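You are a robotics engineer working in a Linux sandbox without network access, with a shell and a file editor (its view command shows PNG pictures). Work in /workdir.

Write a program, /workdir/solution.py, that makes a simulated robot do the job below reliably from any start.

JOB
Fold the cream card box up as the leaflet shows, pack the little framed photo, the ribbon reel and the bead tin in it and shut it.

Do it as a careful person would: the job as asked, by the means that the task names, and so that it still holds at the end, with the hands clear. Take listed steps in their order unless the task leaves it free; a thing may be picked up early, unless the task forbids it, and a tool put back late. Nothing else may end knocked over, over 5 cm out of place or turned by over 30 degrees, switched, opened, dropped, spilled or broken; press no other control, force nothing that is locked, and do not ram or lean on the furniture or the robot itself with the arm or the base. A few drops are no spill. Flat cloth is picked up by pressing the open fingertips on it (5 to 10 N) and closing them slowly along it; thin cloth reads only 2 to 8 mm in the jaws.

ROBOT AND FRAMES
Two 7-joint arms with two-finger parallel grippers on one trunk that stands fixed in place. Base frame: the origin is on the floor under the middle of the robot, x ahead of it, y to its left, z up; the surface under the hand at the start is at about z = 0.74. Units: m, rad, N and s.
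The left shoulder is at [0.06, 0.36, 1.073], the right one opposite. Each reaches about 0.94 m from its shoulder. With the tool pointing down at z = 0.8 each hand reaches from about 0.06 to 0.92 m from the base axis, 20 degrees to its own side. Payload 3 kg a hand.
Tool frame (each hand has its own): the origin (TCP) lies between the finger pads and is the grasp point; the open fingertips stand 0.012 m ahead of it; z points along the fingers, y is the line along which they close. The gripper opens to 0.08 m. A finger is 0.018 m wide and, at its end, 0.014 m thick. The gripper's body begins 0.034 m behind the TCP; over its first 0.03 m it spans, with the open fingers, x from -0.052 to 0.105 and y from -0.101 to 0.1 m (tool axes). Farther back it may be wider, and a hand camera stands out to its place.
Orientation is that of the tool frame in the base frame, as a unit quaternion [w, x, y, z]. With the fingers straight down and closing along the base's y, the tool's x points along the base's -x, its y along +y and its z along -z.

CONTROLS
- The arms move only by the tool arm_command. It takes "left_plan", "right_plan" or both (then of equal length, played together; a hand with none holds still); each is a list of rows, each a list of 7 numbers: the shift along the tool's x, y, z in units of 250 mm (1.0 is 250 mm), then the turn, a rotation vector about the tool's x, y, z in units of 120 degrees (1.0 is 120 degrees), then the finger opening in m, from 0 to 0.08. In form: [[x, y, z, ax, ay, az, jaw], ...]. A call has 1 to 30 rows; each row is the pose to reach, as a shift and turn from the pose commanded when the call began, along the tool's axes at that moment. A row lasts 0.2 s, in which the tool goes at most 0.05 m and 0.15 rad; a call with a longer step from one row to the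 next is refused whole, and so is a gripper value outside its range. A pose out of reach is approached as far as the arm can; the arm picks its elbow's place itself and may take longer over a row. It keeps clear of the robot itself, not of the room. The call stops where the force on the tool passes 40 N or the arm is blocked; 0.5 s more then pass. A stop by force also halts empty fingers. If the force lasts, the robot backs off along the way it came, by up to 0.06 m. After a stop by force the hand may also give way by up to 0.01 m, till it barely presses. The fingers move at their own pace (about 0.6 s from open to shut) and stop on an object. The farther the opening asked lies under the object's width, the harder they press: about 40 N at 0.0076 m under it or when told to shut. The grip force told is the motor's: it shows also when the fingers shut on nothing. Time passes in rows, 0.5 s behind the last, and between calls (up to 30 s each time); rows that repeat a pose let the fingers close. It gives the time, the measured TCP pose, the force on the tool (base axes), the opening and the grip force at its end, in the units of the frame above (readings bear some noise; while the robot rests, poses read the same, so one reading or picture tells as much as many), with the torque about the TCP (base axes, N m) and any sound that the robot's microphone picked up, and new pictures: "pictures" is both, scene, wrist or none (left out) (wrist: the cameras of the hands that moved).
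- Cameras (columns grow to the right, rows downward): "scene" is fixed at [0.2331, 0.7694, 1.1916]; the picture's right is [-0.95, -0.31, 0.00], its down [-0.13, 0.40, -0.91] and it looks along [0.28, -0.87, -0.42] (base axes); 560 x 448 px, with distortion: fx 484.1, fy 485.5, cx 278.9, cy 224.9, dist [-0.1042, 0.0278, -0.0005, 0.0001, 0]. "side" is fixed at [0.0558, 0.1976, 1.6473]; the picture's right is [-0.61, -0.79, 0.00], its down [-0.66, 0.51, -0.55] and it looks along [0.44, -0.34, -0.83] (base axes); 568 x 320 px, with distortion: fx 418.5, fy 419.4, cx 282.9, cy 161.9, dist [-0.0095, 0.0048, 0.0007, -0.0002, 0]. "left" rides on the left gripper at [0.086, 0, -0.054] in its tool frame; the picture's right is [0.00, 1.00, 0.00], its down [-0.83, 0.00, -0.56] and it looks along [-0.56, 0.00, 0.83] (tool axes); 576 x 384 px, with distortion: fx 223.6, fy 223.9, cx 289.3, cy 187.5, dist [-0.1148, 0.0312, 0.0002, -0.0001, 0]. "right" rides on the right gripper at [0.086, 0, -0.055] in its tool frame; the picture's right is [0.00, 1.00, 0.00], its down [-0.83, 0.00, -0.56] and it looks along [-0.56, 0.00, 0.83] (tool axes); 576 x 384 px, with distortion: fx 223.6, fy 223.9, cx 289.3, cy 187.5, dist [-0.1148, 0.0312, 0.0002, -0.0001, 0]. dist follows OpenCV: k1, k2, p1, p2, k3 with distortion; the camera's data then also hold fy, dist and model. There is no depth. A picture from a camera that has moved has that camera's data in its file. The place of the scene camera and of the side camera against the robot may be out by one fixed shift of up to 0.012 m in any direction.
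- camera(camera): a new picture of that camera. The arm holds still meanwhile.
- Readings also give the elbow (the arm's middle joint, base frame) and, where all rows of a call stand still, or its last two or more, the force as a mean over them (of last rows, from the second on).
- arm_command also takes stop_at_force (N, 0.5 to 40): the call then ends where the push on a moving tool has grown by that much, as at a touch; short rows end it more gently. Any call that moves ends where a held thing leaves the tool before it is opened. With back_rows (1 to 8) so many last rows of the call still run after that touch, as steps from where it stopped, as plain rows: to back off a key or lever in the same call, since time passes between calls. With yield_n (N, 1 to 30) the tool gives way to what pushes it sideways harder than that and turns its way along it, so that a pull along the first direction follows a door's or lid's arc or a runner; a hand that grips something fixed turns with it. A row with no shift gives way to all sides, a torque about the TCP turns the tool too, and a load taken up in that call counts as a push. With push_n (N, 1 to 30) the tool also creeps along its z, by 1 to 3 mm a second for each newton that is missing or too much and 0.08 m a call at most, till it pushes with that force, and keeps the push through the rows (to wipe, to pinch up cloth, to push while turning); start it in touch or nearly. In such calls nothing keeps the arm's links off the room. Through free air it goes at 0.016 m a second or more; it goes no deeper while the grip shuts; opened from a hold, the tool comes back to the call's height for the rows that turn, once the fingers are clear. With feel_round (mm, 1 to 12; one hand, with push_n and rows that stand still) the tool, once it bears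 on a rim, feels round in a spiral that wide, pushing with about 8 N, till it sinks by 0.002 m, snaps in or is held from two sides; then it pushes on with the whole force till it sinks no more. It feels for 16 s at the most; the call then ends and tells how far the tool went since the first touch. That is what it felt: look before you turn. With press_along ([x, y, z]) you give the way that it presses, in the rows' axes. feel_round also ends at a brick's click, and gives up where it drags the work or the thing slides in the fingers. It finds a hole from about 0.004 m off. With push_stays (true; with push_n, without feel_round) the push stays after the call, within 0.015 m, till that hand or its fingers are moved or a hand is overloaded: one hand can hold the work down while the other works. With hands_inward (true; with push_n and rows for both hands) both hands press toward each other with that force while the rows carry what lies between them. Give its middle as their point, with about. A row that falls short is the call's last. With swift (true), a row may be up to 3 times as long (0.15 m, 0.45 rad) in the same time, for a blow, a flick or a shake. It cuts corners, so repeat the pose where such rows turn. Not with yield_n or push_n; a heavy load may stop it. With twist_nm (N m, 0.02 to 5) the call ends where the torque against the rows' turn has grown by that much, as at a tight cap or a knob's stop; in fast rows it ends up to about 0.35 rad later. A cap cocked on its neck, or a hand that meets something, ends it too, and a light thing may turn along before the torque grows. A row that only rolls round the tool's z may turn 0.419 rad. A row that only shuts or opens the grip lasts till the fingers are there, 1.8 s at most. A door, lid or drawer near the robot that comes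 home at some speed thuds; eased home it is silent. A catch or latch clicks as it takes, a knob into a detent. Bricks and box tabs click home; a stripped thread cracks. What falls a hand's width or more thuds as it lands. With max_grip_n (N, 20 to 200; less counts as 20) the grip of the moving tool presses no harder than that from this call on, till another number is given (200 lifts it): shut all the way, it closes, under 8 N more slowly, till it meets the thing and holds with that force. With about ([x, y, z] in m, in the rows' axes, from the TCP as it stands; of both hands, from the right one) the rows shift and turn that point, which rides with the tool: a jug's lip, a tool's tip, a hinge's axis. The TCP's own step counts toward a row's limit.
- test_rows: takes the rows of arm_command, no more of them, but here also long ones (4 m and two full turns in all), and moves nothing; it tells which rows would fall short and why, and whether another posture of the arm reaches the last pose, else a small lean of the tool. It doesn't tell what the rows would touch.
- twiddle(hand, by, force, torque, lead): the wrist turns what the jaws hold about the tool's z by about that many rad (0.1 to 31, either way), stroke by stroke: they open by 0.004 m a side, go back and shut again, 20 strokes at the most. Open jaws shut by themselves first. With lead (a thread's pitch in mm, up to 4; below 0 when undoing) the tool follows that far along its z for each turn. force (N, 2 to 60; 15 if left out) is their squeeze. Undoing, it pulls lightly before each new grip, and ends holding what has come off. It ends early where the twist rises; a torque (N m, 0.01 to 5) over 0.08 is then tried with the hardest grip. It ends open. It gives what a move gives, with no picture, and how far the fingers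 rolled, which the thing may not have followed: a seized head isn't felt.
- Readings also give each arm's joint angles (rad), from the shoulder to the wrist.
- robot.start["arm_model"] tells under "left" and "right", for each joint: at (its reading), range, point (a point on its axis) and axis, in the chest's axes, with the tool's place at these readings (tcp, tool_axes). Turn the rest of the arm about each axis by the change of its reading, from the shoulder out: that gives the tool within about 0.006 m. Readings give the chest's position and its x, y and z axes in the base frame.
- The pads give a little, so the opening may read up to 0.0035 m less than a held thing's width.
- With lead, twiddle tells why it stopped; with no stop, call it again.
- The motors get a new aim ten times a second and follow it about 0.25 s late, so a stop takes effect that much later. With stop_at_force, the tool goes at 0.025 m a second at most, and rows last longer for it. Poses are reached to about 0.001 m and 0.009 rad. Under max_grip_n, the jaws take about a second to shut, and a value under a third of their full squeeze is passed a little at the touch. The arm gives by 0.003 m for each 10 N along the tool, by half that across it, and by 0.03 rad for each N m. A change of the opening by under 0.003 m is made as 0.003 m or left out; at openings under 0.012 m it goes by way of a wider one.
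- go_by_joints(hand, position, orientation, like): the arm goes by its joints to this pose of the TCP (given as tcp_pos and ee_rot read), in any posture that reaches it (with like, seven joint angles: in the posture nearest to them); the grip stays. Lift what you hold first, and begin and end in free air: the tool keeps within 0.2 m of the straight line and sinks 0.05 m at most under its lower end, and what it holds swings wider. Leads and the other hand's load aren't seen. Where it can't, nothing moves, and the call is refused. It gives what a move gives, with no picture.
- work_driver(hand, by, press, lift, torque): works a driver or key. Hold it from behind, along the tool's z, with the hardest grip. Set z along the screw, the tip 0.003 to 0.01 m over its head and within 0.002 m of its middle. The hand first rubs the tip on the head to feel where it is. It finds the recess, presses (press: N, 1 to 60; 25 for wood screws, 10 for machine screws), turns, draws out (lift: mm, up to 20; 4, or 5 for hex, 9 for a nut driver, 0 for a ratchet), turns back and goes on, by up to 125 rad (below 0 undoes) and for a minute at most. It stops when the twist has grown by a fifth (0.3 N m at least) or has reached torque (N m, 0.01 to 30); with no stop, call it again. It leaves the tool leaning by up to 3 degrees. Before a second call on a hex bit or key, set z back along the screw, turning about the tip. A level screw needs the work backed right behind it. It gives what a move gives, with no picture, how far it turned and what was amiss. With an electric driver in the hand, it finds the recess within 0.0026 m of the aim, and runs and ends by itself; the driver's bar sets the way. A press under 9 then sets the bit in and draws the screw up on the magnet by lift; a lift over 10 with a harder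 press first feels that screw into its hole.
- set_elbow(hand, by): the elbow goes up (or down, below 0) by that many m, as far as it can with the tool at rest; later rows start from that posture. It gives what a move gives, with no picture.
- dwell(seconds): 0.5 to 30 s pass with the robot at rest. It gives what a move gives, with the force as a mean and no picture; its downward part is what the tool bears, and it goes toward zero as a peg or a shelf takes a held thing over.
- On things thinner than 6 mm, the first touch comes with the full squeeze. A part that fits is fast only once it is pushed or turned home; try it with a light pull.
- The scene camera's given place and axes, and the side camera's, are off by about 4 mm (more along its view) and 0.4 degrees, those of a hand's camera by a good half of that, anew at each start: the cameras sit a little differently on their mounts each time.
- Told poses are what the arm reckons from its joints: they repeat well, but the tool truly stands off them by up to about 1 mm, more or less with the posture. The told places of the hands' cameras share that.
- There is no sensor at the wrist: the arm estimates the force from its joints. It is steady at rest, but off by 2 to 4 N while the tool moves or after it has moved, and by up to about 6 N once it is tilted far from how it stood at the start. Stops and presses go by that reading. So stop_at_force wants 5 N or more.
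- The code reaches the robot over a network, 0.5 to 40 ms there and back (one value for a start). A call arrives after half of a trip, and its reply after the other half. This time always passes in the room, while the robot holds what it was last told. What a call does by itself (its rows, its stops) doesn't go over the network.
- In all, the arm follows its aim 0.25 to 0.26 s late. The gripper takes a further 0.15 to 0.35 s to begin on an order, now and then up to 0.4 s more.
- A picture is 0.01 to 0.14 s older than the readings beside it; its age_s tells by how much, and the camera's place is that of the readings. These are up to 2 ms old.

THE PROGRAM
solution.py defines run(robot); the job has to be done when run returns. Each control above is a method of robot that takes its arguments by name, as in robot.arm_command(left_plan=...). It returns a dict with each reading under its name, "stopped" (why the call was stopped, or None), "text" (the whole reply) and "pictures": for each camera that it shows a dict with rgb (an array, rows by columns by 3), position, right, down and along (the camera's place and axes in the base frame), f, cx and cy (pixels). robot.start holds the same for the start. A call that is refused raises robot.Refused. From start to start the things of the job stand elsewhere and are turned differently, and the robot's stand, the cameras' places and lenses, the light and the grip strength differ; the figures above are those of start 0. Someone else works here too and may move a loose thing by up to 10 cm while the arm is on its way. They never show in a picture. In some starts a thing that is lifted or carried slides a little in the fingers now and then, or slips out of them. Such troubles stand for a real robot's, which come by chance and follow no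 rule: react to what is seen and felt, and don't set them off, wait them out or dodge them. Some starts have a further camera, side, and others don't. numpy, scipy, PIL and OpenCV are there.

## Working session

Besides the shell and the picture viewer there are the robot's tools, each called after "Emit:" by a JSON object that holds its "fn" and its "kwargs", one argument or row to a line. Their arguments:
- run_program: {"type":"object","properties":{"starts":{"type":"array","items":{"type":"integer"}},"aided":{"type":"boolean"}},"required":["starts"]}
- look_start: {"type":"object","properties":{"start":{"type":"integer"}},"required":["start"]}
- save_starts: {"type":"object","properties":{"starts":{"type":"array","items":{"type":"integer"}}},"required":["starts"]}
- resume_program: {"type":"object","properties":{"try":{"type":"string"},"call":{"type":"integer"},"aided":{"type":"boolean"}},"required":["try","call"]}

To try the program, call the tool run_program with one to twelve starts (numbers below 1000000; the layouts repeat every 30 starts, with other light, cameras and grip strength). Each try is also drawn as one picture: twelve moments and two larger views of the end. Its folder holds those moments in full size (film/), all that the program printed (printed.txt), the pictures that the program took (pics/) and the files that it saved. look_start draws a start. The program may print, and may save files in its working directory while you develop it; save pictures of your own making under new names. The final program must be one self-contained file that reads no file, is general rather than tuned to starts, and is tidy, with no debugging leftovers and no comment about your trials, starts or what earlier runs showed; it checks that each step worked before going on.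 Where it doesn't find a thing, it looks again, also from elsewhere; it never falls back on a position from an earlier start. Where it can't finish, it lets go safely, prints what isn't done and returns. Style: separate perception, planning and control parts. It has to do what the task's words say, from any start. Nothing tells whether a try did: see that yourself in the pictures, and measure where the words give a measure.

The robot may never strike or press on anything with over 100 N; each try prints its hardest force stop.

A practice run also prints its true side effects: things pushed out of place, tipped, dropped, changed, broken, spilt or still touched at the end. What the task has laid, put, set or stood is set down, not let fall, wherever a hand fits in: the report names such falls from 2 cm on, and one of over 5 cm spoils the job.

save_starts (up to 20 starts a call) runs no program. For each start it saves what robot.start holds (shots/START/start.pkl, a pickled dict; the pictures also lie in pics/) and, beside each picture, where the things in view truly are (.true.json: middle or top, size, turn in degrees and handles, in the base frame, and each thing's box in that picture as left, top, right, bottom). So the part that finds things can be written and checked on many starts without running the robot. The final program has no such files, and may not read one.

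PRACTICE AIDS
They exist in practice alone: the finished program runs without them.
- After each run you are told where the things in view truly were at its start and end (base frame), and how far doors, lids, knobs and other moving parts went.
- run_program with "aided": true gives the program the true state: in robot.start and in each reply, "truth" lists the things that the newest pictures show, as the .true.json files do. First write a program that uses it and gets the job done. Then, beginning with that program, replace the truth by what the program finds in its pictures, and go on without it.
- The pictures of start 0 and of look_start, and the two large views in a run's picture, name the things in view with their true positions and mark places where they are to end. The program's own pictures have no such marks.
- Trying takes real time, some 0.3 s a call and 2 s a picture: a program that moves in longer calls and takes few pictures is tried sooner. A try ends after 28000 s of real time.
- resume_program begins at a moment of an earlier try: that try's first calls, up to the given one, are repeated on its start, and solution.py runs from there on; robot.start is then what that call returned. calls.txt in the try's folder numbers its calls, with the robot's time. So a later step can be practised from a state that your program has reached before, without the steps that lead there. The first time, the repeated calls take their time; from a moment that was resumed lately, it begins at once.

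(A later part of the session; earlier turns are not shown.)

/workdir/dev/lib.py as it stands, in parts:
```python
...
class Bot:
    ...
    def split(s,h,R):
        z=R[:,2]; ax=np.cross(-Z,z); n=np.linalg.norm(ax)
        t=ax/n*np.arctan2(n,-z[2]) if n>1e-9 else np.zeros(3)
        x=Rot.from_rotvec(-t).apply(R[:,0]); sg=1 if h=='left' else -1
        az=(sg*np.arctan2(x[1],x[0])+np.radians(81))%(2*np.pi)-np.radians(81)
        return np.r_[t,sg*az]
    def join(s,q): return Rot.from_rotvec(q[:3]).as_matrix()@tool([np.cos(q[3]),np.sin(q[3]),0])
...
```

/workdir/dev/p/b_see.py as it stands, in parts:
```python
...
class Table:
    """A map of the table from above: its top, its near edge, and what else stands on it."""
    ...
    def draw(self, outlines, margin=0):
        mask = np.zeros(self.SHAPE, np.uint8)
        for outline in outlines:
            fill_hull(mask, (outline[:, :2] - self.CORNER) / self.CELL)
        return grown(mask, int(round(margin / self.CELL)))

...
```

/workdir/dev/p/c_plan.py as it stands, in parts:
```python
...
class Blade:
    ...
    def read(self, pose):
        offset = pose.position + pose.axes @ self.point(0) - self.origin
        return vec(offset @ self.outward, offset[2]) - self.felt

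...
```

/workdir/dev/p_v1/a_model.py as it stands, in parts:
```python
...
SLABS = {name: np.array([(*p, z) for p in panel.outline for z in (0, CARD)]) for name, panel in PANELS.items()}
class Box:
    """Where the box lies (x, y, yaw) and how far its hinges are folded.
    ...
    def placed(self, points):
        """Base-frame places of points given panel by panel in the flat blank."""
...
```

Emit:
{"fn": "run_program", "kwargs": {
  "starts": [7,11,17,9,10,16,23,28],
  "aided": true
}}

```text
start 7: the program ran to its end; ended at 53 s after 32 calls; force stops 0; side effects: none; picture: runs/065_start7/film.png
truly, at the start (base frame, m): cream card box middle [0.496, 0.051, 0.741], turned -169.0 degrees; little framed photo middle [0.597, 0.273, 0.748], turned -109.0 degrees; cream card box inside top [0.497, 0.049, 0.743], turned -169.0 degrees; ribbon reel middle [0.396, 0.273, 0.749], turned -64.0 degrees; bead tin middle [0.478, -0.349, 0.749], turned -82.0 degrees; gift box leaflet middle [0.748, -0.115, 0.873], turned -84.0 degrees; cream card box left lid wing middle [0.63, -0.124, 0.741], turned to 0.0 degrees (shut 90.0, open 0.0); cream card box lid flap middle [0.548, -0.227, 0.741], turned to 0.0 degrees (shut 90.0, open 0.0); cream card box lid middle [0.532, -0.139, 0.741], turned to 0.0 degrees (shut 90.0, open 0.0); cream card box inner wall middle [0.469, 0.199, 0.741], turned to 0.0 degrees (shut 90.0, open 0.0); cream card box left back ear middle [0.622, -0.026, 0.741], turned to 0.0 degrees (shut 90.0, open 0.0); cream card box left front ear middle [0.585, 0.171, 0.741], turned to -0.0 degrees (shut 90.0, open 0.0); cream card box wall top middle [0.474, 0.174, 0.741], turned to -0.0 degrees (shut 90.0, open 0.0); cream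 card box back wall middle [0.515, -0.047, 0.741], turned to -0.0 degrees (shut 90.0, open 0.0); cream card box front wall middle [0.478, 0.149, 0.741], turned to -0.0 degrees (shut 90.0, open 0.0); cream card box right lid wing middle [0.435, -0.16, 0.741], turned to 0.0 degrees (shut 90.0, open 0.0)
truly, at the end (base frame, m): cream card box middle [0.496, 0.051, 0.741], turned -169.0 degrees; little framed photo middle [0.597, 0.273, 0.748], turned -109.0 degrees; cream card box inside top [0.497, 0.049, 0.743], turned -169.0 degrees; ribbon reel middle [0.396, 0.273, 0.749], turned -64.0 degrees; bead tin middle [0.478, -0.349, 0.749], turned -82.0 degrees; cream card box lid middle [0.532, -0.139, 0.741], turned to 0.0 degrees (shut 90.0, open 0.0); cream card box inner wall middle [0.469, 0.199, 0.741], turned to 0.0 degrees (shut 90.0, open 0.0); cream card box wall top middle [0.474, 0.174, 0.741], turned to -0.0 degrees (shut 90.0, open 0.0); cream card box front wall middle [0.478, 0.149, 0.741], turned to -0.0 degrees (shut 90.0, open 0.0); cream card box lid flap middle [0.548, -0.227, 0.741], turned to 0.0 degrees (shut 90.0, open 0.0); cream card box right lid wing middle [0.435, -0.16, 0.741], turned to 0.0 degrees (shut 90.0, open 0.0); cream card box back wall middle [0.515, -0.047, 0.741], turned to -0.0 degrees (shut 90.0, open 0.0); cream card box left lid wing middle [0.63, -0.124, 0.741], turned to 0.0 degrees (shut 90.0, open 0.0); cream card box right front ear middle [0.371, 0.131, 0.741], turned to -0.0 degrees (shut 90.0, open 0.0); cream card box left front ear middle [0.585, 0.171, 0.741], turned to -0.0 degrees (shut 90.0, open 0.0); gift box leaflet middle [0.748, -0.115, 0.873], turned -84.0 degrees
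truly, parts that move: cream card box left lid wing turns from 90 (shut) to 0 (open) degrees: 0 at the start, 0 to 0 on the way, 0 at the end; cream card box lid flap turns from 90 (shut) to 0 (open) degrees: 0 at the start, 0 to 0 on the way, 0 at the end; cream card box lid turns from 90 (shut) to 0 (open) degrees: 0 at the start, 0 to 0 on the way, 0 at the end; cream card box inner wall turns from 90 (shut) to 0 (open) degrees: 0 at the start, 0 to 0 on the way, 0 at the end; cream card box left back ear turns from 90 (shut) to 0 (open) degrees: 0 at the start, 0 to 0 on the way, 0 at the end; cream card box left front ear turns from 90 (shut) to 0 (open) degrees: -0 at the start, -0 to -0 on the way, -0 at the end; cream card box wall top turns from 90 (shut) to 0 (open) degrees: -0 at the start, -0 to -0 on the way, -0 at the end; cream card box back wall turns from 90 (shut) to 0 (open) degrees: -0 at the start, -0 to -0 on the way, -0 at the end
[32 t=53 cpu=23] survey (74, 0.67) box=[495.8  51.6 190.5] err=[-0.2  0.6 -0.5]
   edge 280.0 things {'photo': array([596. , 272. ,  70.2]), ' reel': array([395.4, 272.4,   3.1]), 'd tin': array([ 478.4, -345.9,    7.5])} cam [array([ 0. , -0. , -0.1,  1.2,  2.7, -0.3,  0.3]), array([-0.6,  0.3,  0.2, -2.1, -1.1,  3.4,  0.4])]

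start 11: the program ran to its end; ended at 28 s after 16 calls; force stops 0; side effects: none; picture: runs/065_start11/film.png
truly, at the start (base frame, m): cream card box middle [0.474, 0.035, 0.741], turned -170.0 degrees; little framed photo middle [0.576, 0.297, 0.748], turned -83.0 degrees; cream card box inside top [0.474, 0.033, 0.743], turned -170.0 degrees; ribbon reel middle [0.399, 0.306, 0.749], turned -79.0 degrees; bead tin middle [0.478, -0.336, 0.749], turned -67.0 degrees; cream card box left lid wing middle [0.605, -0.141, 0.741], turned to 0.0 degrees (shut 90.0, open 0.0); cream card box lid middle [0.507, -0.155, 0.741], turned to 0.0 degrees (shut 90.0, open 0.0); cream card box lid flap middle [0.522, -0.244, 0.741], turned to 0.0 degrees (shut 90.0, open 0.0); cream card box inner wall middle [0.448, 0.183, 0.741], turned to 0.0 degrees (shut 90.0, open 0.0); gift box leaflet middle [0.803, -0.064, 0.873], turned -77.0 degrees; cream card box wall top middle [0.453, 0.158, 0.741], turned to -0.0 degrees (shut 90.0, open 0.0); cream card box left back ear middle [0.598, -0.044, 0.741], turned to 0.0 degrees (shut 90.0, open 0.0); cream card box front wall middle [0.457, 0.133, 0.741], turned to -0.0 degrees (shut 90.0, open 0.0); cream card box back wall middle [0.491, -0.063, 0.741], turned to -0.0 degrees (shut 90.0, open 0.0); cream card box left front ear middle [0.564, 0.154, 0.741], turned to -0.0 degrees (shut 90.0, open 0.0); cream card box right front ear middle [0.349, 0.117, 0.741], turned to -0.0 degrees (shut 90.0, open 0.0)
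truly, at the end (base frame, m): cream card box middle [0.474, 0.035, 0.741], turned -170.0 degrees; little framed photo middle [0.576, 0.297, 0.748], turned -83.0 degrees; cream card box inside top [0.474, 0.033, 0.743], turned -170.0 degrees; ribbon reel middle [0.399, 0.306, 0.749], turned -79.0 degrees; bead tin middle [0.478, -0.336, 0.749], turned -67.0 degrees; cream card box lid middle [0.507, -0.155, 0.741], turned to 0.0 degrees (shut 90.0, open 0.0); cream card box inner wall middle [0.448, 0.183, 0.741], turned to 0.0 degrees (shut 90.0, open 0.0); cream card box wall top middle [0.453, 0.158, 0.741], turned to -0.0 degrees (shut 90.0, open 0.0); cream card box front wall middle [0.457, 0.133, 0.741], turned to -0.0 degrees (shut 90.0, open 0.0); cream card box lid flap middle [0.522, -0.244, 0.741], turned to 0.0 degrees (shut 90.0, open 0.0); cream card box right lid wing middle [0.41, -0.175, 0.741], turned to 0.0 degrees (shut 90.0, open 0.0); cream card box back wall middle [0.491, -0.063, 0.741], turned to -0.0 degrees (shut 90.0, open 0.0); cream card box left lid wing middle [0.605, -0.141, 0.741], turned to 0.0 degrees (shut 90.0, open 0.0); cream card box right front ear middle [0.349, 0.117, 0.741], turned to -0.0 degrees (shut 90.0, open 0.0); cream card box left front ear middle [0.564, 0.154, 0.741], turned to -0.0 degrees (shut 90.0, open 0.0); cream card box right back ear middle [0.383, -0.081, 0.741], turned to 0.0 degrees (shut 90.0, open 0.0)
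truly, parts that move: cream card box left lid wing turns from 90 (shut) to 0 (open) degrees: 0 at the start, 0 to 0 on the way, 0 at the end; cream card box lid turns from 90 (shut) to 0 (open) degrees: 0 at the start, 0 to 0 on the way, 0 at the end; cream card box lid flap turns from 90 (shut) to 0 (open) degrees: 0 at the start, 0 to 0 on the way, 0 at the end; cream card box inner wall turns from 90 (shut) to 0 (open) degrees: 0 at the start, 0 to 0 on the way, 0 at the end; cream card box wall top turns from 90 (shut) to 0 (open) degrees: -0 at the start, -0 to -0 on the way, -0 at the end; cream card box left back ear turns from 90 (shut) to 0 (open) degrees: 0 at the start, 0 to 0 on the way, 0 at the end; cream card box front wall turns from 90 (shut) to 0 (open) degrees: -0 at the start, -0 to -0 on the way, -0 at the end; cream card box back wall turns from 90 (shut) to 0 (open) degrees: -0 at the start, -0 to -0 on the way, -0 at the end
[16 t=28 cpu=13] survey (100, 0.92) box=[473.8  35.4 189.8] err=[-0.2  0.4 -0.2]
   edge 280.0 things {'photo': array([575.8, 295.7,  96.4]), ' reel': array([398.9, 304.3,   2.1]), 'd tin': array([ 478.5, -334.6,   23.8])} cam [array([-0.1,  0. , -0.2, -0.8, -1.2,  2.2,  0.2]), array([-0.3,  0.5, -0.1, -2.2, -0.9,  3.1,  0.4])]

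start 17: the program ran to its end; ended at 29 s after 16 calls; force stops 0; side effects: none; picture: runs/065_start17/film.png
truly, at the start (base frame, m): cream card box middle [0.509, 0.038, 0.741], turned -170.0 degrees; little framed photo middle [0.58, 0.319, 0.748], turned -68.0 degrees; cream card box inside top [0.509, 0.036, 0.743], turned -170.0 degrees; ribbon reel middle [0.437, 0.266, 0.749], turned -73.0 degrees; bead tin middle [0.463, -0.336, 0.749], turned -78.0 degrees; cream card box lid middle [0.544, -0.152, 0.741], turned to 0.0 degrees (shut 90.0, open 0.0); cream card box back wall middle [0.527, -0.06, 0.741], turned to -0.0 degrees (shut 90.0, open 0.0); cream card box right lid wing middle [0.447, -0.173, 0.741], turned to 0.0 degrees (shut 90.0, open 0.0); cream card box lid flap middle [0.56, -0.24, 0.741], turned to 0.0 degrees (shut 90.0, open 0.0); cream card box left lid wing middle [0.642, -0.137, 0.741], turned to 0.0 degrees (shut 90.0, open 0.0); cream card box right back ear middle [0.42, -0.079, 0.741], turned to 0.0 degrees (shut 90.0, open 0.0); cream card box left back ear middle [0.634, -0.04, 0.741], turned to 0.0 degrees (shut 90.0, open 0.0); cream card box left front ear middle [0.598, 0.158, 0.741], turned to -0.0 degrees (shut 90.0, open 0.0); cream card box inner wall middle [0.482, 0.186, 0.741], turned to 0.0 degrees (shut 90.0, open 0.0); cream card box wall top middle [0.487, 0.161, 0.741], turned to -0.0 degrees (shut 90.0, open 0.0); cream card box right side middle [0.402, 0.018, 0.741], turned to 0.0 degrees (shut 90.0, open 0.0)
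truly, at the end (base frame, m): cream card box middle [0.509, 0.038, 0.741], turned -170.0 degrees; little framed photo middle [0.58, 0.319, 0.748], turned -68.0 degrees; cream card box inside top [0.509, 0.036, 0.743], turned -170.0 degrees; ribbon reel middle [0.437, 0.266, 0.749], turned -73.0 degrees; bead tin middle [0.463, -0.336, 0.749], turned -78.0 degrees; cream card box lid middle [0.544, -0.152, 0.741], turned to 0.0 degrees (shut 90.0, open 0.0); cream card box inner wall middle [0.482, 0.186, 0.741], turned to 0.0 degrees (shut 90.0, open 0.0); cream card box wall top middle [0.487, 0.161, 0.741], turned to -0.0 degrees (shut 90.0, open 0.0); cream card box front wall middle [0.491, 0.136, 0.741], turned to -0.0 degrees (shut 90.0, open 0.0); cream card box lid flap middle [0.56, -0.24, 0.741], turned to 0.0 degrees (shut 90.0, open 0.0); cream card box right lid wing middle [0.447, -0.173, 0.741], turned to 0.0 degrees (shut 90.0, open 0.0); cream card box left lid wing middle [0.642, -0.137, 0.741], turned to 0.0 degrees (shut 90.0, open 0.0); cream card box back wall middle [0.527, -0.06, 0.741], turned to -0.0 degrees (shut 90.0, open 0.0); cream card box right front ear middle [0.383, 0.119, 0.741], turned to -0.0 degrees (shut 90.0, open 0.0); cream card box left front ear middle [0.598, 0.158, 0.741], turned to -0.0 degrees (shut 90.0, open 0.0); cream card box right back ear middle [0.42, -0.079, 0.741], turned to 0.0 degrees (shut 90.0, open 0.0)
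truly, parts that move: cream card box lid turns from 90 (shut) to 0 (open) degrees: 0 at the start, 0 to 0 on the way, 0 at the end; cream card box back wall turns from 90 (shut) to 0 (open) degrees: -0 at the start, -0 to -0 on the way, -0 at the end; cream card box right lid wing turns from 90 (shut) to 0 (open) degrees: 0 at the start, 0 to 0 on the way, 0 at the end; cream card box lid flap turns from 90 (shut) to 0 (open) degrees: 0 at the start, 0 to 0 on the way, 0 at the end; cream card box left lid wing turns from 90 (shut) to 0 (open) degrees: 0 at the start, 0 to 0 on the way, 0 at the end; cream card box right back ear turns from 90 (shut) to 0 (open) degrees: 0 at the start, 0 to 0 on the way, 0 at the end; cream card box left back ear turns from 90 (shut) to 0 (open) degrees: 0 at the start, 0 to 0 on the way, 0 at the end; cream card box left front ear turns from 90 (shut) to 0 (open) degrees: -0 at the start, -0 to -0 on the way, -0 at the end
[16 t=28 cpu=13] survey (102, 0.93) box=[509.6  37.4 189.9] err=[ 0.6 -0.6 -0.1]
   edge 280.0 things {'photo': array([584.6, 318.6, 112.4]), ' reel': array([438.3, 266.4,   1.8]), 'd tin': array([ 462.1, -335.6,   11.9])} cam [array([ 0. ,  0.1,  0.4, -1.8,  1.2,  1.2,  0.7]), array([ 0. ,  0.4,  0. , -2.3,  1.4,  1.8,  0.5])]

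start 9: the program ran to its end; ended at 29 s after 16 calls; force stops 0; side effects: none; picture: runs/065_start9/film.png
truly, at the start (base frame, m): cream card box middle [0.62, 0.025, 0.741], turned 179.0 degrees; little framed photo middle [0.667, 0.307, 0.748], turned -74.0 degrees; cream card box inside top [0.62, 0.023, 0.743], turned 179.0 degrees; ribbon reel middle [0.53, 0.287, 0.749], turned -102.0 degrees; bead tin middle [0.608, -0.348, 0.749], turned -75.0 degrees; cream card box lid middle [0.616, -0.169, 0.741], turned to 0.0 degrees (shut 90.0, open 0.0); cream card box lid flap middle [0.614, -0.258, 0.741], turned to 0.0 degrees (shut 90.0, open 0.0); cream card box right lid wing middle [0.516, -0.169, 0.741], turned to 0.0 degrees (shut 90.0, open 0.0); cream card box right front ear middle [0.513, 0.129, 0.741], turned to -0.0 degrees (shut 90.0, open 0.0); cream card box inner wall middle [0.623, 0.175, 0.741], turned to 0.0 degrees (shut 90.0, open 0.0); cream card box wall top middle [0.622, 0.15, 0.741], turned to -0.0 degrees (shut 90.0, open 0.0); cream card box left lid wing middle [0.715, -0.174, 0.741], turned to 0.0 degrees (shut 90.0, open 0.0); cream card box back wall middle [0.618, -0.075, 0.741], turned to -0.0 degrees (shut 90.0, open 0.0); cream card box front wall middle [0.622, 0.124, 0.741], turned to -0.0 degrees (shut 90.0, open 0.0); cream card box right back ear middle [0.509, -0.072, 0.741], turned to 0.0 degrees (shut 90.0, open 0.0); cream card box left back ear middle [0.727, -0.076, 0.741], turned to 0.0 degrees (shut 90.0, open 0.0)
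truly, at the end (base frame, m): cream card box middle [0.62, 0.025, 0.741], turned 179.0 degrees; little framed photo middle [0.667, 0.307, 0.748], turned -74.0 degrees; cream card box inside top [0.62, 0.023, 0.743], turned 179.0 degrees; ribbon reel middle [0.53, 0.287, 0.749], turned -102.0 degrees; bead tin middle [0.608, -0.348, 0.749], turned -75.0 degrees; cream card box lid middle [0.616, -0.169, 0.741], turned to 0.0 degrees (shut 90.0, open 0.0); cream card box inner wall middle [0.623, 0.175, 0.741], turned to 0.0 degrees (shut 90.0, open 0.0); cream card box wall top middle [0.622, 0.15, 0.741], turned to -0.0 degrees (shut 90.0, open 0.0); cream card box front wall middle [0.622, 0.124, 0.741], turned to -0.0 degrees (shut 90.0, open 0.0); cream card box lid flap middle [0.614, -0.258, 0.741], turned to 0.0 degrees (shut 90.0, open 0.0); cream card box right lid wing middle [0.516, -0.169, 0.741], turned to 0.0 degrees (shut 90.0, open 0.0); cream card box left lid wing middle [0.715, -0.174, 0.741], turned to 0.0 degrees (shut 90.0, open 0.0); cream card box back wall middle [0.618, -0.075, 0.741], turned to -0.0 degrees (shut 90.0, open 0.0); cream card box right front ear middle [0.513, 0.129, 0.741], turned to -0.0 degrees (shut 90.0, open 0.0); cream card box left front ear middle [0.731, 0.124, 0.741], turned to -0.0 degrees (shut 90.0, open 0.0); cream card box right back ear middle [0.509, -0.072, 0.741], turned to 0.0 degrees (shut 90.0, open 0.0)
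truly, parts that move: cream card box lid turns from 90 (shut) to 0 (open) degrees: 0 at the start, 0 to 0 on the way, 0 at the end; cream card box lid flap turns from 90 (shut) to 0 (open) degrees: 0 at the start, 0 to 0 on the way, 0 at the end; cream card box right lid wing turns from 90 (shut) to 0 (open) degrees: 0 at the start, 0 to 0 on the way, 0 at the end; cream card box right front ear turns from 90 (shut) to 0 (open) degrees: -0 at the start, -0 to -0 on the way, -0 at the end; cream card box inner wall turns from 90 (shut) to 0 (open) degrees: 0 at the start, 0 to 0 on the way, 0 at the end; cream card box wall top turns from 90 (shut) to 0 (open) degrees: -0 at the start, -0 to -0 on the way, -0 at the end; cream card box left lid wing turns from 90 (shut) to 0 (open) degrees: 0 at the start, 0 to 0 on the way, 0 at the end; cream card box back wall turns from 90 (shut) to 0 (open) degrees: -0 at the start, -0 to -0 on the way, -0 at the end
[16 t=29 cpu=12] survey (83, 0.75) box=[620.   24.8 178.8] err=[-0.  -0.2 -0.2]
   edge 384.0 things {'photo': array([666.1, 306.4, 105.3]), ' reel': array([530.2, 287.2,  -0.9]), 'd tin': array([ 610.1, -346.5,   14.8])} cam [array([-0.1,  0. ,  0.2,  1.7, -0.1, -3.2,  0.5]), array([ 0.3,  0.3, -0.1,  2. ,  2.4,  0.6,  0.5])]

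start 10: the program ran to its end; ended at 29 s after 16 calls; force stops 0; side effects: none; picture: runs/065_start10/film.png
truly, at the start (base frame, m): cream card box middle [0.6, 0.047, 0.741], turned -166.0 degrees; little framed photo middle [0.678, 0.302, 0.748], turned -98.0 degrees; cream card box inside top [0.6, 0.046, 0.743], turned -166.0 degrees; ribbon reel middle [0.523, 0.307, 0.749], turned -113.0 degrees; bead tin middle [0.595, -0.333, 0.749], turned -113.0 degrees; cream card box right lid wing middle [0.549, -0.167, 0.741], turned to 0.0 degrees (shut 90.0, open 0.0); cream card box lid middle [0.645, -0.14, 0.741], turned to 0.0 degrees (shut 90.0, open 0.0); cream card box lid flap middle [0.666, -0.227, 0.741], turned to 0.0 degrees (shut 90.0, open 0.0); cream card box inner wall middle [0.564, 0.194, 0.741], turned to 0.0 degrees (shut 90.0, open 0.0); cream card box wall top middle [0.57, 0.169, 0.741], turned to -0.0 degrees (shut 90.0, open 0.0); cream card box right back ear middle [0.517, -0.074, 0.741], turned to 0.0 degrees (shut 90.0, open 0.0); cream card box back wall middle [0.623, -0.049, 0.741], turned to -0.0 degrees (shut 90.0, open 0.0); cream card box front wall middle [0.576, 0.144, 0.741], turned to -0.0 degrees (shut 90.0, open 0.0); cream card box left lid wing middle [0.742, -0.12, 0.741], turned to 0.0 degrees (shut 90.0, open 0.0); cream card box left front ear middle [0.682, 0.172, 0.741], turned to -0.0 degrees (shut 90.0, open 0.0); cream card box right front ear middle [0.47, 0.121, 0.741], turned to -0.0 degrees (shut 90.0, open 0.0)
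truly, at the end (base frame, m): cream card box middle [0.6, 0.047, 0.741], turned -166.0 degrees; little framed photo middle [0.678, 0.302, 0.748], turned -98.0 degrees; cream card box inside top [0.6, 0.046, 0.743], turned -166.0 degrees; ribbon reel middle [0.523, 0.307, 0.749], turned -113.0 degrees; bead tin middle [0.595, -0.333, 0.749], turned -113.0 degrees; cream card box lid middle [0.645, -0.14, 0.741], turned to 0.0 degrees (shut 90.0, open 0.0); cream card box inner wall middle [0.564, 0.194, 0.741], turned to 0.0 degrees (shut 90.0, open 0.0); cream card box wall top middle [0.57, 0.169, 0.741], turned to -0.0 degrees (shut 90.0, open 0.0); cream card box front wall middle [0.576, 0.144, 0.741], turned to -0.0 degrees (shut 90.0, open 0.0); cream card box lid flap middle [0.666, -0.227, 0.741], turned to 0.0 degrees (shut 90.0, open 0.0); cream card box right lid wing middle [0.549, -0.167, 0.741], turned to 0.0 degrees (shut 90.0, open 0.0); cream card box left lid wing middle [0.742, -0.12, 0.741], turned to 0.0 degrees (shut 90.0, open 0.0); cream card box back wall middle [0.623, -0.049, 0.741], turned to -0.0 degrees (shut 90.0, open 0.0); cream card box left front ear middle [0.682, 0.172, 0.741], turned to -0.0 degrees (shut 90.0, open 0.0); cream card box right front ear middle [0.47, 0.121, 0.741], turned to -0.0 degrees (shut 90.0, open 0.0); cream card box right back ear middle [0.517, -0.074, 0.741], turned to 0.0 degrees (shut 90.0, open 0.0)
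truly, parts that move: cream card box right lid wing turns from 90 (shut) to 0 (open) degrees: 0 at the start, 0 to 0 on the way, 0 at the end; cream card box lid turns from 90 (shut) to 0 (open) degrees: 0 at the start, 0 to 0 on the way, 0 at the end; cream card box lid flap turns from 90 (shut) to 0 (open) degrees: 0 at the start, 0 to 0 on the way, 0 at the end; cream card box inner wall turns from 90 (shut) to 0 (open) degrees: 0 at the start, 0 to 0 on the way, 0 at the end; cream card box wall top turns from 90 (shut) to 0 (open) degrees: -0 at the start, -0 to -0 on the way, -0 at the end; cream card box right back ear turns from 90 (shut) to 0 (open) degrees: 0 at the start, 0 to 0 on the way, 0 at the end; cream card box back wall turns from 90 (shut) to 0 (open) degrees: -0 at the start, -0 to -0 on the way, -0 at the end; cream card box front wall turns from 90 (shut) to 0 (open) degrees: -0 at the start, -0 to -0 on the way, -0 at the end
[16 t=29 cpu=11] survey (85, 0.77) box=[601.   45.7 193.2] err=[ 1.  -1.3 -0.8]
   edge 380.0 things {'photo': array([681.4, 304.5,  81.4]), ' reel': array([522.9, 308.5,   5.5]), 'd tin': array([ 595. , -332.8,  157.2])} cam [array([ 0. ,  0.2,  0.2, -2.2,  2. ,  1.3,  0. ]), array([-0.4,  0.1,  0.2, -1.4, -2.2,  0. ,  0.3])]

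start 16: the program ran to its end; ended at 28 s after 16 calls; force stops 0; side effects: none; picture: runs/065_start16/film.png
truly, at the start (base frame, m): cream card box middle [0.616, 0.028, 0.741], turned -160.0 degrees; little framed photo middle [0.708, 0.255, 0.748], turned -109.0 degrees; cream card box inside top [0.616, 0.026, 0.743], turned -160.0 degrees; ribbon reel middle [0.59, 0.292, 0.749], turned -67.0 degrees; bead tin middle [0.638, -0.343, 0.749], turned -100.0 degrees; cream card box right lid wing middle [0.59, -0.19, 0.741], turned to 0.0 degrees (shut 90.0, open 0.0); cream card box right back ear middle [0.547, -0.102, 0.741], turned to 0.0 degrees (shut 90.0, open 0.0); cream card box inner wall middle [0.564, 0.169, 0.741], turned to 0.0 degrees (shut 90.0, open 0.0); cream card box lid middle [0.682, -0.154, 0.741], turned to 0.0 degrees (shut 90.0, open 0.0); cream card box wall top middle [0.573, 0.145, 0.741], turned to -0.0 degrees (shut 90.0, open 0.0); cream card box back wall middle [0.65, -0.065, 0.741], turned to -0.0 degrees (shut 90.0, open 0.0); cream card box right side middle [0.513, -0.01, 0.741], turned to 0.0 degrees (shut 90.0, open 0.0); cream card box front wall middle [0.582, 0.121, 0.741], turned to -0.0 degrees (shut 90.0, open 0.0); cream card box lid flap middle [0.712, -0.238, 0.741], turned to 0.0 degrees (shut 90.0, open 0.0); cream card box left front ear middle [0.683, 0.161, 0.741], turned to -0.0 degrees (shut 90.0, open 0.0); cream card box right front ear middle [0.478, 0.086, 0.741], turned to -0.0 degrees (shut 90.0, open 0.0)
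truly, at the end (base frame, m): cream card box middle [0.616, 0.028, 0.741], turned -160.0 degrees; little framed photo middle [0.708, 0.255, 0.748], turned -109.0 degrees; cream card box inside top [0.616, 0.026, 0.743], turned -160.0 degrees; ribbon reel middle [0.59, 0.292, 0.749], turned -67.0 degrees; bead tin middle [0.638, -0.343, 0.749], turned -100.0 degrees; cream card box inner wall middle [0.564, 0.169, 0.741], turned to 0.0 degrees (shut 90.0, open 0.0); cream card box lid middle [0.682, -0.154, 0.741], turned to 0.0 degrees (shut 90.0, open 0.0); cream card box wall top middle [0.573, 0.145, 0.741], turned to -0.0 degrees (shut 90.0, open 0.0); cream card box front wall middle [0.582, 0.121, 0.741], turned to -0.0 degrees (shut 90.0, open 0.0); cream card box lid flap middle [0.712, -0.238, 0.741], turned to 0.0 degrees (shut 90.0, open 0.0); cream card box right lid wing middle [0.59, -0.19, 0.741], turned to 0.0 degrees (shut 90.0, open 0.0); cream card box back wall middle [0.65, -0.065, 0.741], turned to -0.0 degrees (shut 90.0, open 0.0); cream card box left lid wing middle [0.776, -0.123, 0.741], turned to 0.0 degrees (shut 90.0, open 0.0); cream card box left front ear middle [0.683, 0.161, 0.741], turned to -0.0 degrees (shut 90.0, open 0.0); cream card box right front ear middle [0.478, 0.086, 0.741], turned to -0.0 degrees (shut 90.0, open 0.0); cream card box right back ear middle [0.547, -0.102, 0.741], turned to 0.0 degrees (shut 90.0, open 0.0)
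truly, parts that move: cream card box right lid wing turns from 90 (shut) to 0 (open) degrees: 0 at the start, 0 to 0 on the way, 0 at the end; cream card box right back ear turns from 90 (shut) to 0 (open) degrees: 0 at the start, 0 to 0 on the way, 0 at the end; cream card box inner wall turns from 90 (shut) to 0 (open) degrees: 0 at the start, 0 to 0 on the way, 0 at the end; cream card box lid turns from 90 (shut) to 0 (open) degrees: 0 at the start, 0 to 0 on the way, 0 at the end; cream card box wall top turns from 90 (shut) to 0 (open) degrees: -0 at the start, -0 to -0 on the way, -0 at the end; cream card box back wall turns from 90 (shut) to 0 (open) degrees: -0 at the start, -0 to -0 on the way, -0 at the end; cream card box right side turns from 90 (shut) to 0 (open) degrees: 0 at the start, 0 to 0 on the way, 0 at the end; cream card box front wall turns from 90 (shut) to 0 (open) degrees: -0 at the start, -0 to -0 on the way, -0 at the end
[16 t=28 cpu=11] survey (93, 0.82) box=[615.7  26.7 199.7] err=[-0.3 -1.3 -0.3]
   edge 428.0 things {'photo': array([711.6, 254.9,  70.6]), ' reel': array([591.3, 293.2,   0.2]), 'd tin': array([ 637.2, -343.3,   -9.1])} cam [array([ 0.2, -0. ,  0.3, -0.7,  2.2, -1.4,  0.7]), array([-0.5,  0.2,  0.3, -1.4, -1.8, -1.9,  0.2])]

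start 23: the program ran to its end; ended at 29 s after 16 calls; force stops 0; side effects: none; picture: runs/065_start23/film.png
truly, at the start (base frame, m): cream card box middle [0.581, 0.071, 0.741], turned -179.0 degrees; little framed photo middle [0.641, 0.312, 0.748], turned -57.0 degrees; cream card box inside top [0.581, 0.07, 0.743], turned -179.0 degrees; ribbon reel middle [0.498, 0.357, 0.749], turned -94.0 degrees; bead tin middle [0.554, -0.293, 0.749], turned -89.0 degrees; gift box leaflet middle [0.813, -0.071, 0.873], turned -97.0 degrees; cream card box left lid wing middle [0.684, -0.123, 0.741], turned to 0.0 degrees (shut 90.0, open 0.0); cream card box lid middle [0.585, -0.122, 0.741], turned to 0.0 degrees (shut 90.0, open 0.0); cream card box left back ear middle [0.692, -0.025, 0.741], turned to 0.0 degrees (shut 90.0, open 0.0); cream card box lid flap middle [0.587, -0.211, 0.741], turned to 0.0 degrees (shut 90.0, open 0.0); cream card box back wall middle [0.583, -0.028, 0.741], turned to -0.0 degrees (shut 90.0, open 0.0); cream card box inner wall middle [0.577, 0.222, 0.741], turned to 0.0 degrees (shut 90.0, open 0.0); cream card box right lid wing middle [0.486, -0.127, 0.741], turned to 0.0 degrees (shut 90.0, open 0.0); cream card box right front ear middle [0.47, 0.171, 0.741], turned to -0.0 degrees (shut 90.0, open 0.0); cream card box left side middle [0.69, 0.074, 0.741], turned to 0.0 degrees (shut 90.0, open 0.0); cream card box wall top middle [0.578, 0.196, 0.741], turned to -0.0 degrees (shut 90.0, open 0.0)
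truly, at the end (base frame, m): cream card box middle [0.581, 0.071, 0.741], turned -179.0 degrees; little framed photo middle [0.641, 0.312, 0.748], turned -57.0 degrees; cream card box inside top [0.581, 0.07, 0.743], turned -179.0 degrees; ribbon reel middle [0.498, 0.357, 0.749], turned -94.0 degrees; bead tin middle [0.554, -0.293, 0.749], turned -89.0 degrees; cream card box inner wall middle [0.577, 0.222, 0.741], turned to 0.0 degrees (shut 90.0, open 0.0); cream card box lid middle [0.585, -0.122, 0.741], turned to 0.0 degrees (shut 90.0, open 0.0); cream card box wall top middle [0.578, 0.196, 0.741], turned to -0.0 degrees (shut 90.0, open 0.0); cream card box front wall middle [0.579, 0.171, 0.741], turned to -0.0 degrees (shut 90.0, open 0.0); cream card box lid flap middle [0.587, -0.211, 0.741], turned to 0.0 degrees (shut 90.0, open 0.0); cream card box right lid wing middle [0.486, -0.127, 0.741], turned to 0.0 degrees (shut 90.0, open 0.0); cream card box left lid wing middle [0.684, -0.123, 0.741], turned to 0.0 degrees (shut 90.0, open 0.0); cream card box back wall middle [0.583, -0.028, 0.741], turned to -0.0 degrees (shut 90.0, open 0.0); cream card box left front ear middle [0.687, 0.175, 0.741], turned to -0.0 degrees (shut 90.0, open 0.0); cream card box right front ear middle [0.47, 0.171, 0.741], turned to -0.0 degrees (shut 90.0, open 0.0); cream card box right back ear middle [0.474, -0.03, 0.741], turned to 0.0 degrees (shut 90.0, open 0.0)
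truly, parts that move: cream card box left lid wing turns from 90 (shut) to 0 (open) degrees: 0 at the start, 0 to 0 on the way, 0 at the end; cream card box lid turns from 90 (shut) to 0 (open) degrees: 0 at the start, 0 to 0 on the way, 0 at the end; cream card box left back ear turns from 90 (shut) to 0 (open) degrees: 0 at the start, 0 to 0 on the way, 0 at the end; cream card box lid flap turns from 90 (shut) to 0 (open) degrees: 0 at the start, 0 to 0 on the way, 0 at the end; cream card box back wall turns from 90 (shut) to 0 (open) degrees: -0 at the start, -0 to -0 on the way, -0 at the end; cream card box inner wall turns from 90 (shut) to 0 (open) degrees: 0 at the start, 0 to 0 on the way, 0 at the end; cream card box right lid wing turns from 90 (shut) to 0 (open) degrees: 0 at the start, 0 to 0 on the way, 0 at the end; cream card box right front ear turns from 90 (shut) to 0 (open) degrees: -0 at the start, -0 to -0 on the way, -0 at the end
[16 t=29 cpu=13] survey (94, 0.85) box=[580.7  71.1 181.3] err=[-0.3  0.1  0.3]
   edge 380.0 things {'photo': array([640.8, 312.9, 124. ]), ' reel': array([497. , 358.7,  -2.2]), 'd tin': array([ 556.8, -294.7,    2.5])} cam [array([0.2, 0.3, 0.1, 0.6, 2.9, 2.6, 0.7]), array([-0.5,  0.5, -0.5,  0.3, -1.6,  5.6,  0.6])]

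start 28: the program ran to its end; ended at 30 s after 16 calls; force stops 0; side effects: none; picture: runs/065_start28/film.png
truly, at the start (base frame, m): cream card box middle [0.567, 0.0, 0.741], turned -173.0 degrees; little framed photo middle [0.612, 0.251, 0.748], turned -79.0 degrees; cream card box inside top [0.568, -0.002, 0.743], turned -173.0 degrees; ribbon reel middle [0.484, 0.223, 0.749], turned -106.0 degrees; bead tin middle [0.511, -0.396, 0.749], turned -103.0 degrees; cream card box lid middle [0.591, -0.192, 0.741], turned to 0.0 degrees (shut 90.0, open 0.0); cream card box right lid wing middle [0.493, -0.207, 0.741], turned to 0.0 degrees (shut 90.0, open 0.0); cream card box back wall middle [0.58, -0.099, 0.741], turned to -0.0 degrees (shut 90.0, open 0.0); cream card box right back ear middle [0.472, -0.112, 0.741], turned to 0.0 degrees (shut 90.0, open 0.0); cream card box lid flap middle [0.603, -0.281, 0.741], turned to 0.0 degrees (shut 90.0, open 0.0); cream card box left lid wing middle [0.69, -0.183, 0.741], turned to 0.0 degrees (shut 90.0, open 0.0); cream card box left back ear middle [0.688, -0.085, 0.741], turned to 0.0 degrees (shut 90.0, open 0.0); cream card box right side middle [0.459, -0.014, 0.741], turned to 0.0 degrees (shut 90.0, open 0.0); cream card box inner wall middle [0.549, 0.149, 0.741], turned to 0.0 degrees (shut 90.0, open 0.0); cream card box wall top middle [0.552, 0.124, 0.741], turned to -0.0 degrees (shut 90.0, open 0.0); gift box leaflet middle [0.855, -0.116, 0.873], turned -102.0 degrees
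truly, at the end (base frame, m): cream card box middle [0.567, 0.0, 0.741], turned -173.0 degrees; little framed photo middle [0.612, 0.251, 0.748], turned -79.0 degrees; cream card box inside top [0.568, -0.002, 0.743], turned -173.0 degrees; ribbon reel middle [0.484, 0.223, 0.749], turned -106.0 degrees; bead tin middle [0.511, -0.396, 0.749], turned -103.0 degrees; cream card box inner wall middle [0.549, 0.149, 0.741], turned to 0.0 degrees (shut 90.0, open 0.0); cream card box lid middle [0.591, -0.192, 0.741], turned to 0.0 degrees (shut 90.0, open 0.0); cream card box wall top middle [0.552, 0.124, 0.741], turned to -0.0 degrees (shut 90.0, open 0.0); cream card box front wall middle [0.555, 0.098, 0.741], turned to -0.0 degrees (shut 90.0, open 0.0); cream card box lid flap middle [0.603, -0.281, 0.741], turned to 0.0 degrees (shut 90.0, open 0.0); cream card box right lid wing middle [0.493, -0.207, 0.741], turned to 0.0 degrees (shut 90.0, open 0.0); cream card box left lid wing middle [0.69, -0.183, 0.741], turned to 0.0 degrees (shut 90.0, open 0.0); cream card box back wall middle [0.58, -0.099, 0.741], turned to -0.0 degrees (shut 90.0, open 0.0); cream card box right front ear middle [0.447, 0.087, 0.741], turned to -0.0 degrees (shut 90.0, open 0.0); cream card box left front ear middle [0.663, 0.114, 0.741], turned to -0.0 degrees (shut 90.0, open 0.0); cream card box right back ear middle [0.472, -0.112, 0.741], turned to 0.0 degrees (shut 90.0, open 0.0)
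truly, parts that move: cream card box lid turns from 90 (shut) to 0 (open) degrees: 0 at the start, 0 to 0 on the way, 0 at the end; cream card box right lid wing turns from 90 (shut) to 0 (open) degrees: 0 at the start, 0 to 0 on the way, 0 at the end; cream card box back wall turns from 90 (shut) to 0 (open) degrees: -0 at the start, -0 to -0 on the way, -0 at the end; cream card box right back ear turns from 90 (shut) to 0 (open) degrees: 0 at the start, 0 to 0 on the way, 0 at the end; cream card box lid flap turns from 90 (shut) to 0 (open) degrees: 0 at the start, 0 to 0 on the way, 0 at the end; cream card box left lid wing turns from 90 (shut) to 0 (open) degrees: 0 at the start, 0 to 0 on the way, 0 at the end; cream card box left back ear turns from 90 (shut) to 0 (open) degrees: 0 at the start, 0 to 0 on the way, 0 at the end; cream card box right side turns from 90 (shut) to 0 (open) degrees: 0 at the start, 0 to 0 on the way, 0 at the end
[16 t=30 cpu=13] survey (100, 0.93) box=[567.4  -0.2 187. ] err=[ 0.4 -0.2  0. ]
   edge 332.0 things {'photo': array([612.9, 250.9, 101.8]), ' reel': array([484.4, 222.7,  -0.2]), 'd tin': array([ 511.3, -393.9,  -12.2])} cam [array([-0.3,  0.5, -0.2, -0.4, -0.4,  2.1,  0.1]), array([-0.3,  0.1,  0. , -1.7, -1.2,  0.8,  0.3])]
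```

```bash
cd /workdir; ls runs/065_start7/pics | head -8; python3 - <<'EOF'
import pickle,numpy as np,cv2,glob,sys
src=''.join(open(f'/workdir/dev/p/{n}.py').read() for n in 'a_model b_see c_plan d_ctrl e_job'.split()); exec(src)
M=pickle.load(open('out/maps.pkl','rb')); maps=[]
for s in (7,11,17,9,10,16,23,28):
    st=pickle.load(open(f'runs/065_start{s}/state1.pkl','rb')); M[s]=(st['table'],st['box'][0],st['places'])
    tab=Table.__new__(Table); tab.__dict__.update(st['table']); box=Box(st['box'][0])
    def foot(y):
        r=(abs(tab.points[...,1]-y)<20)&tab.tall&(tab.points[...,0]>tab.edge+200)
        return int(tab.points[...,0][r].min()-tab.edge) if r.any() else 999
    print(s,tab.edge,[foot(y) for y in (240,180,120,60,0,-60,-120,-180,-240,-300)])
    m=np.dstack([tab.tall*200,tab.top*120,tab.taken*120]).astype(np.uint8); m[tab.draw(box.placed(SLABS))]=220; maps.append(m.transpose(1,0,2)[::-1,::-1][:,40:-30])
pickle.dump(M,open('out/maps.pkl','wb'))
a=np.concatenate([np.concatenate(maps[i:i+4],1) for i in (0,4)],0)[:,:,::-1]
b=np.concatenate([cv2.resize(cv2.imread(sorted(glob.glob(f'runs/065_start{s}/pics/*_right.png'))[-1]),(440,293)) for s in (7,9,10)],1)
cv2.imwrite('out/m2.png',np.concatenate([a,b],0))
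EOF
```

```text
000_left.json
000_left.png
000_right.json
000_right.png
000_scene.json
000_scene.png
000_side.json
000_side.png
7 280.0 [999, 999, 999, 360, 368, 368, 380, 384, 388, 396]
11 280.0 [999, 999, 392, 400, 412, 428, 440, 452, 468, 484]
17 280.0 [999, 488, 472, 464, 460, 452, 448, 444, 440, 999]
9 384.0 [400, 352, 380, 388, 408, 424, 444, 464, 999, 999]
10 380.0 [999, 468, 468, 464, 468, 468, 468, 464, 468, 999]
16 428.0 [999, 480, 472, 464, 460, 452, 444, 436, 432, 999]
23 380.0 [999, 999, 364, 356, 348, 340, 336, 328, 320, 400]
28 332.0 [999, 999, 999, 472, 452, 440, 428, 412, 400, 392]
```

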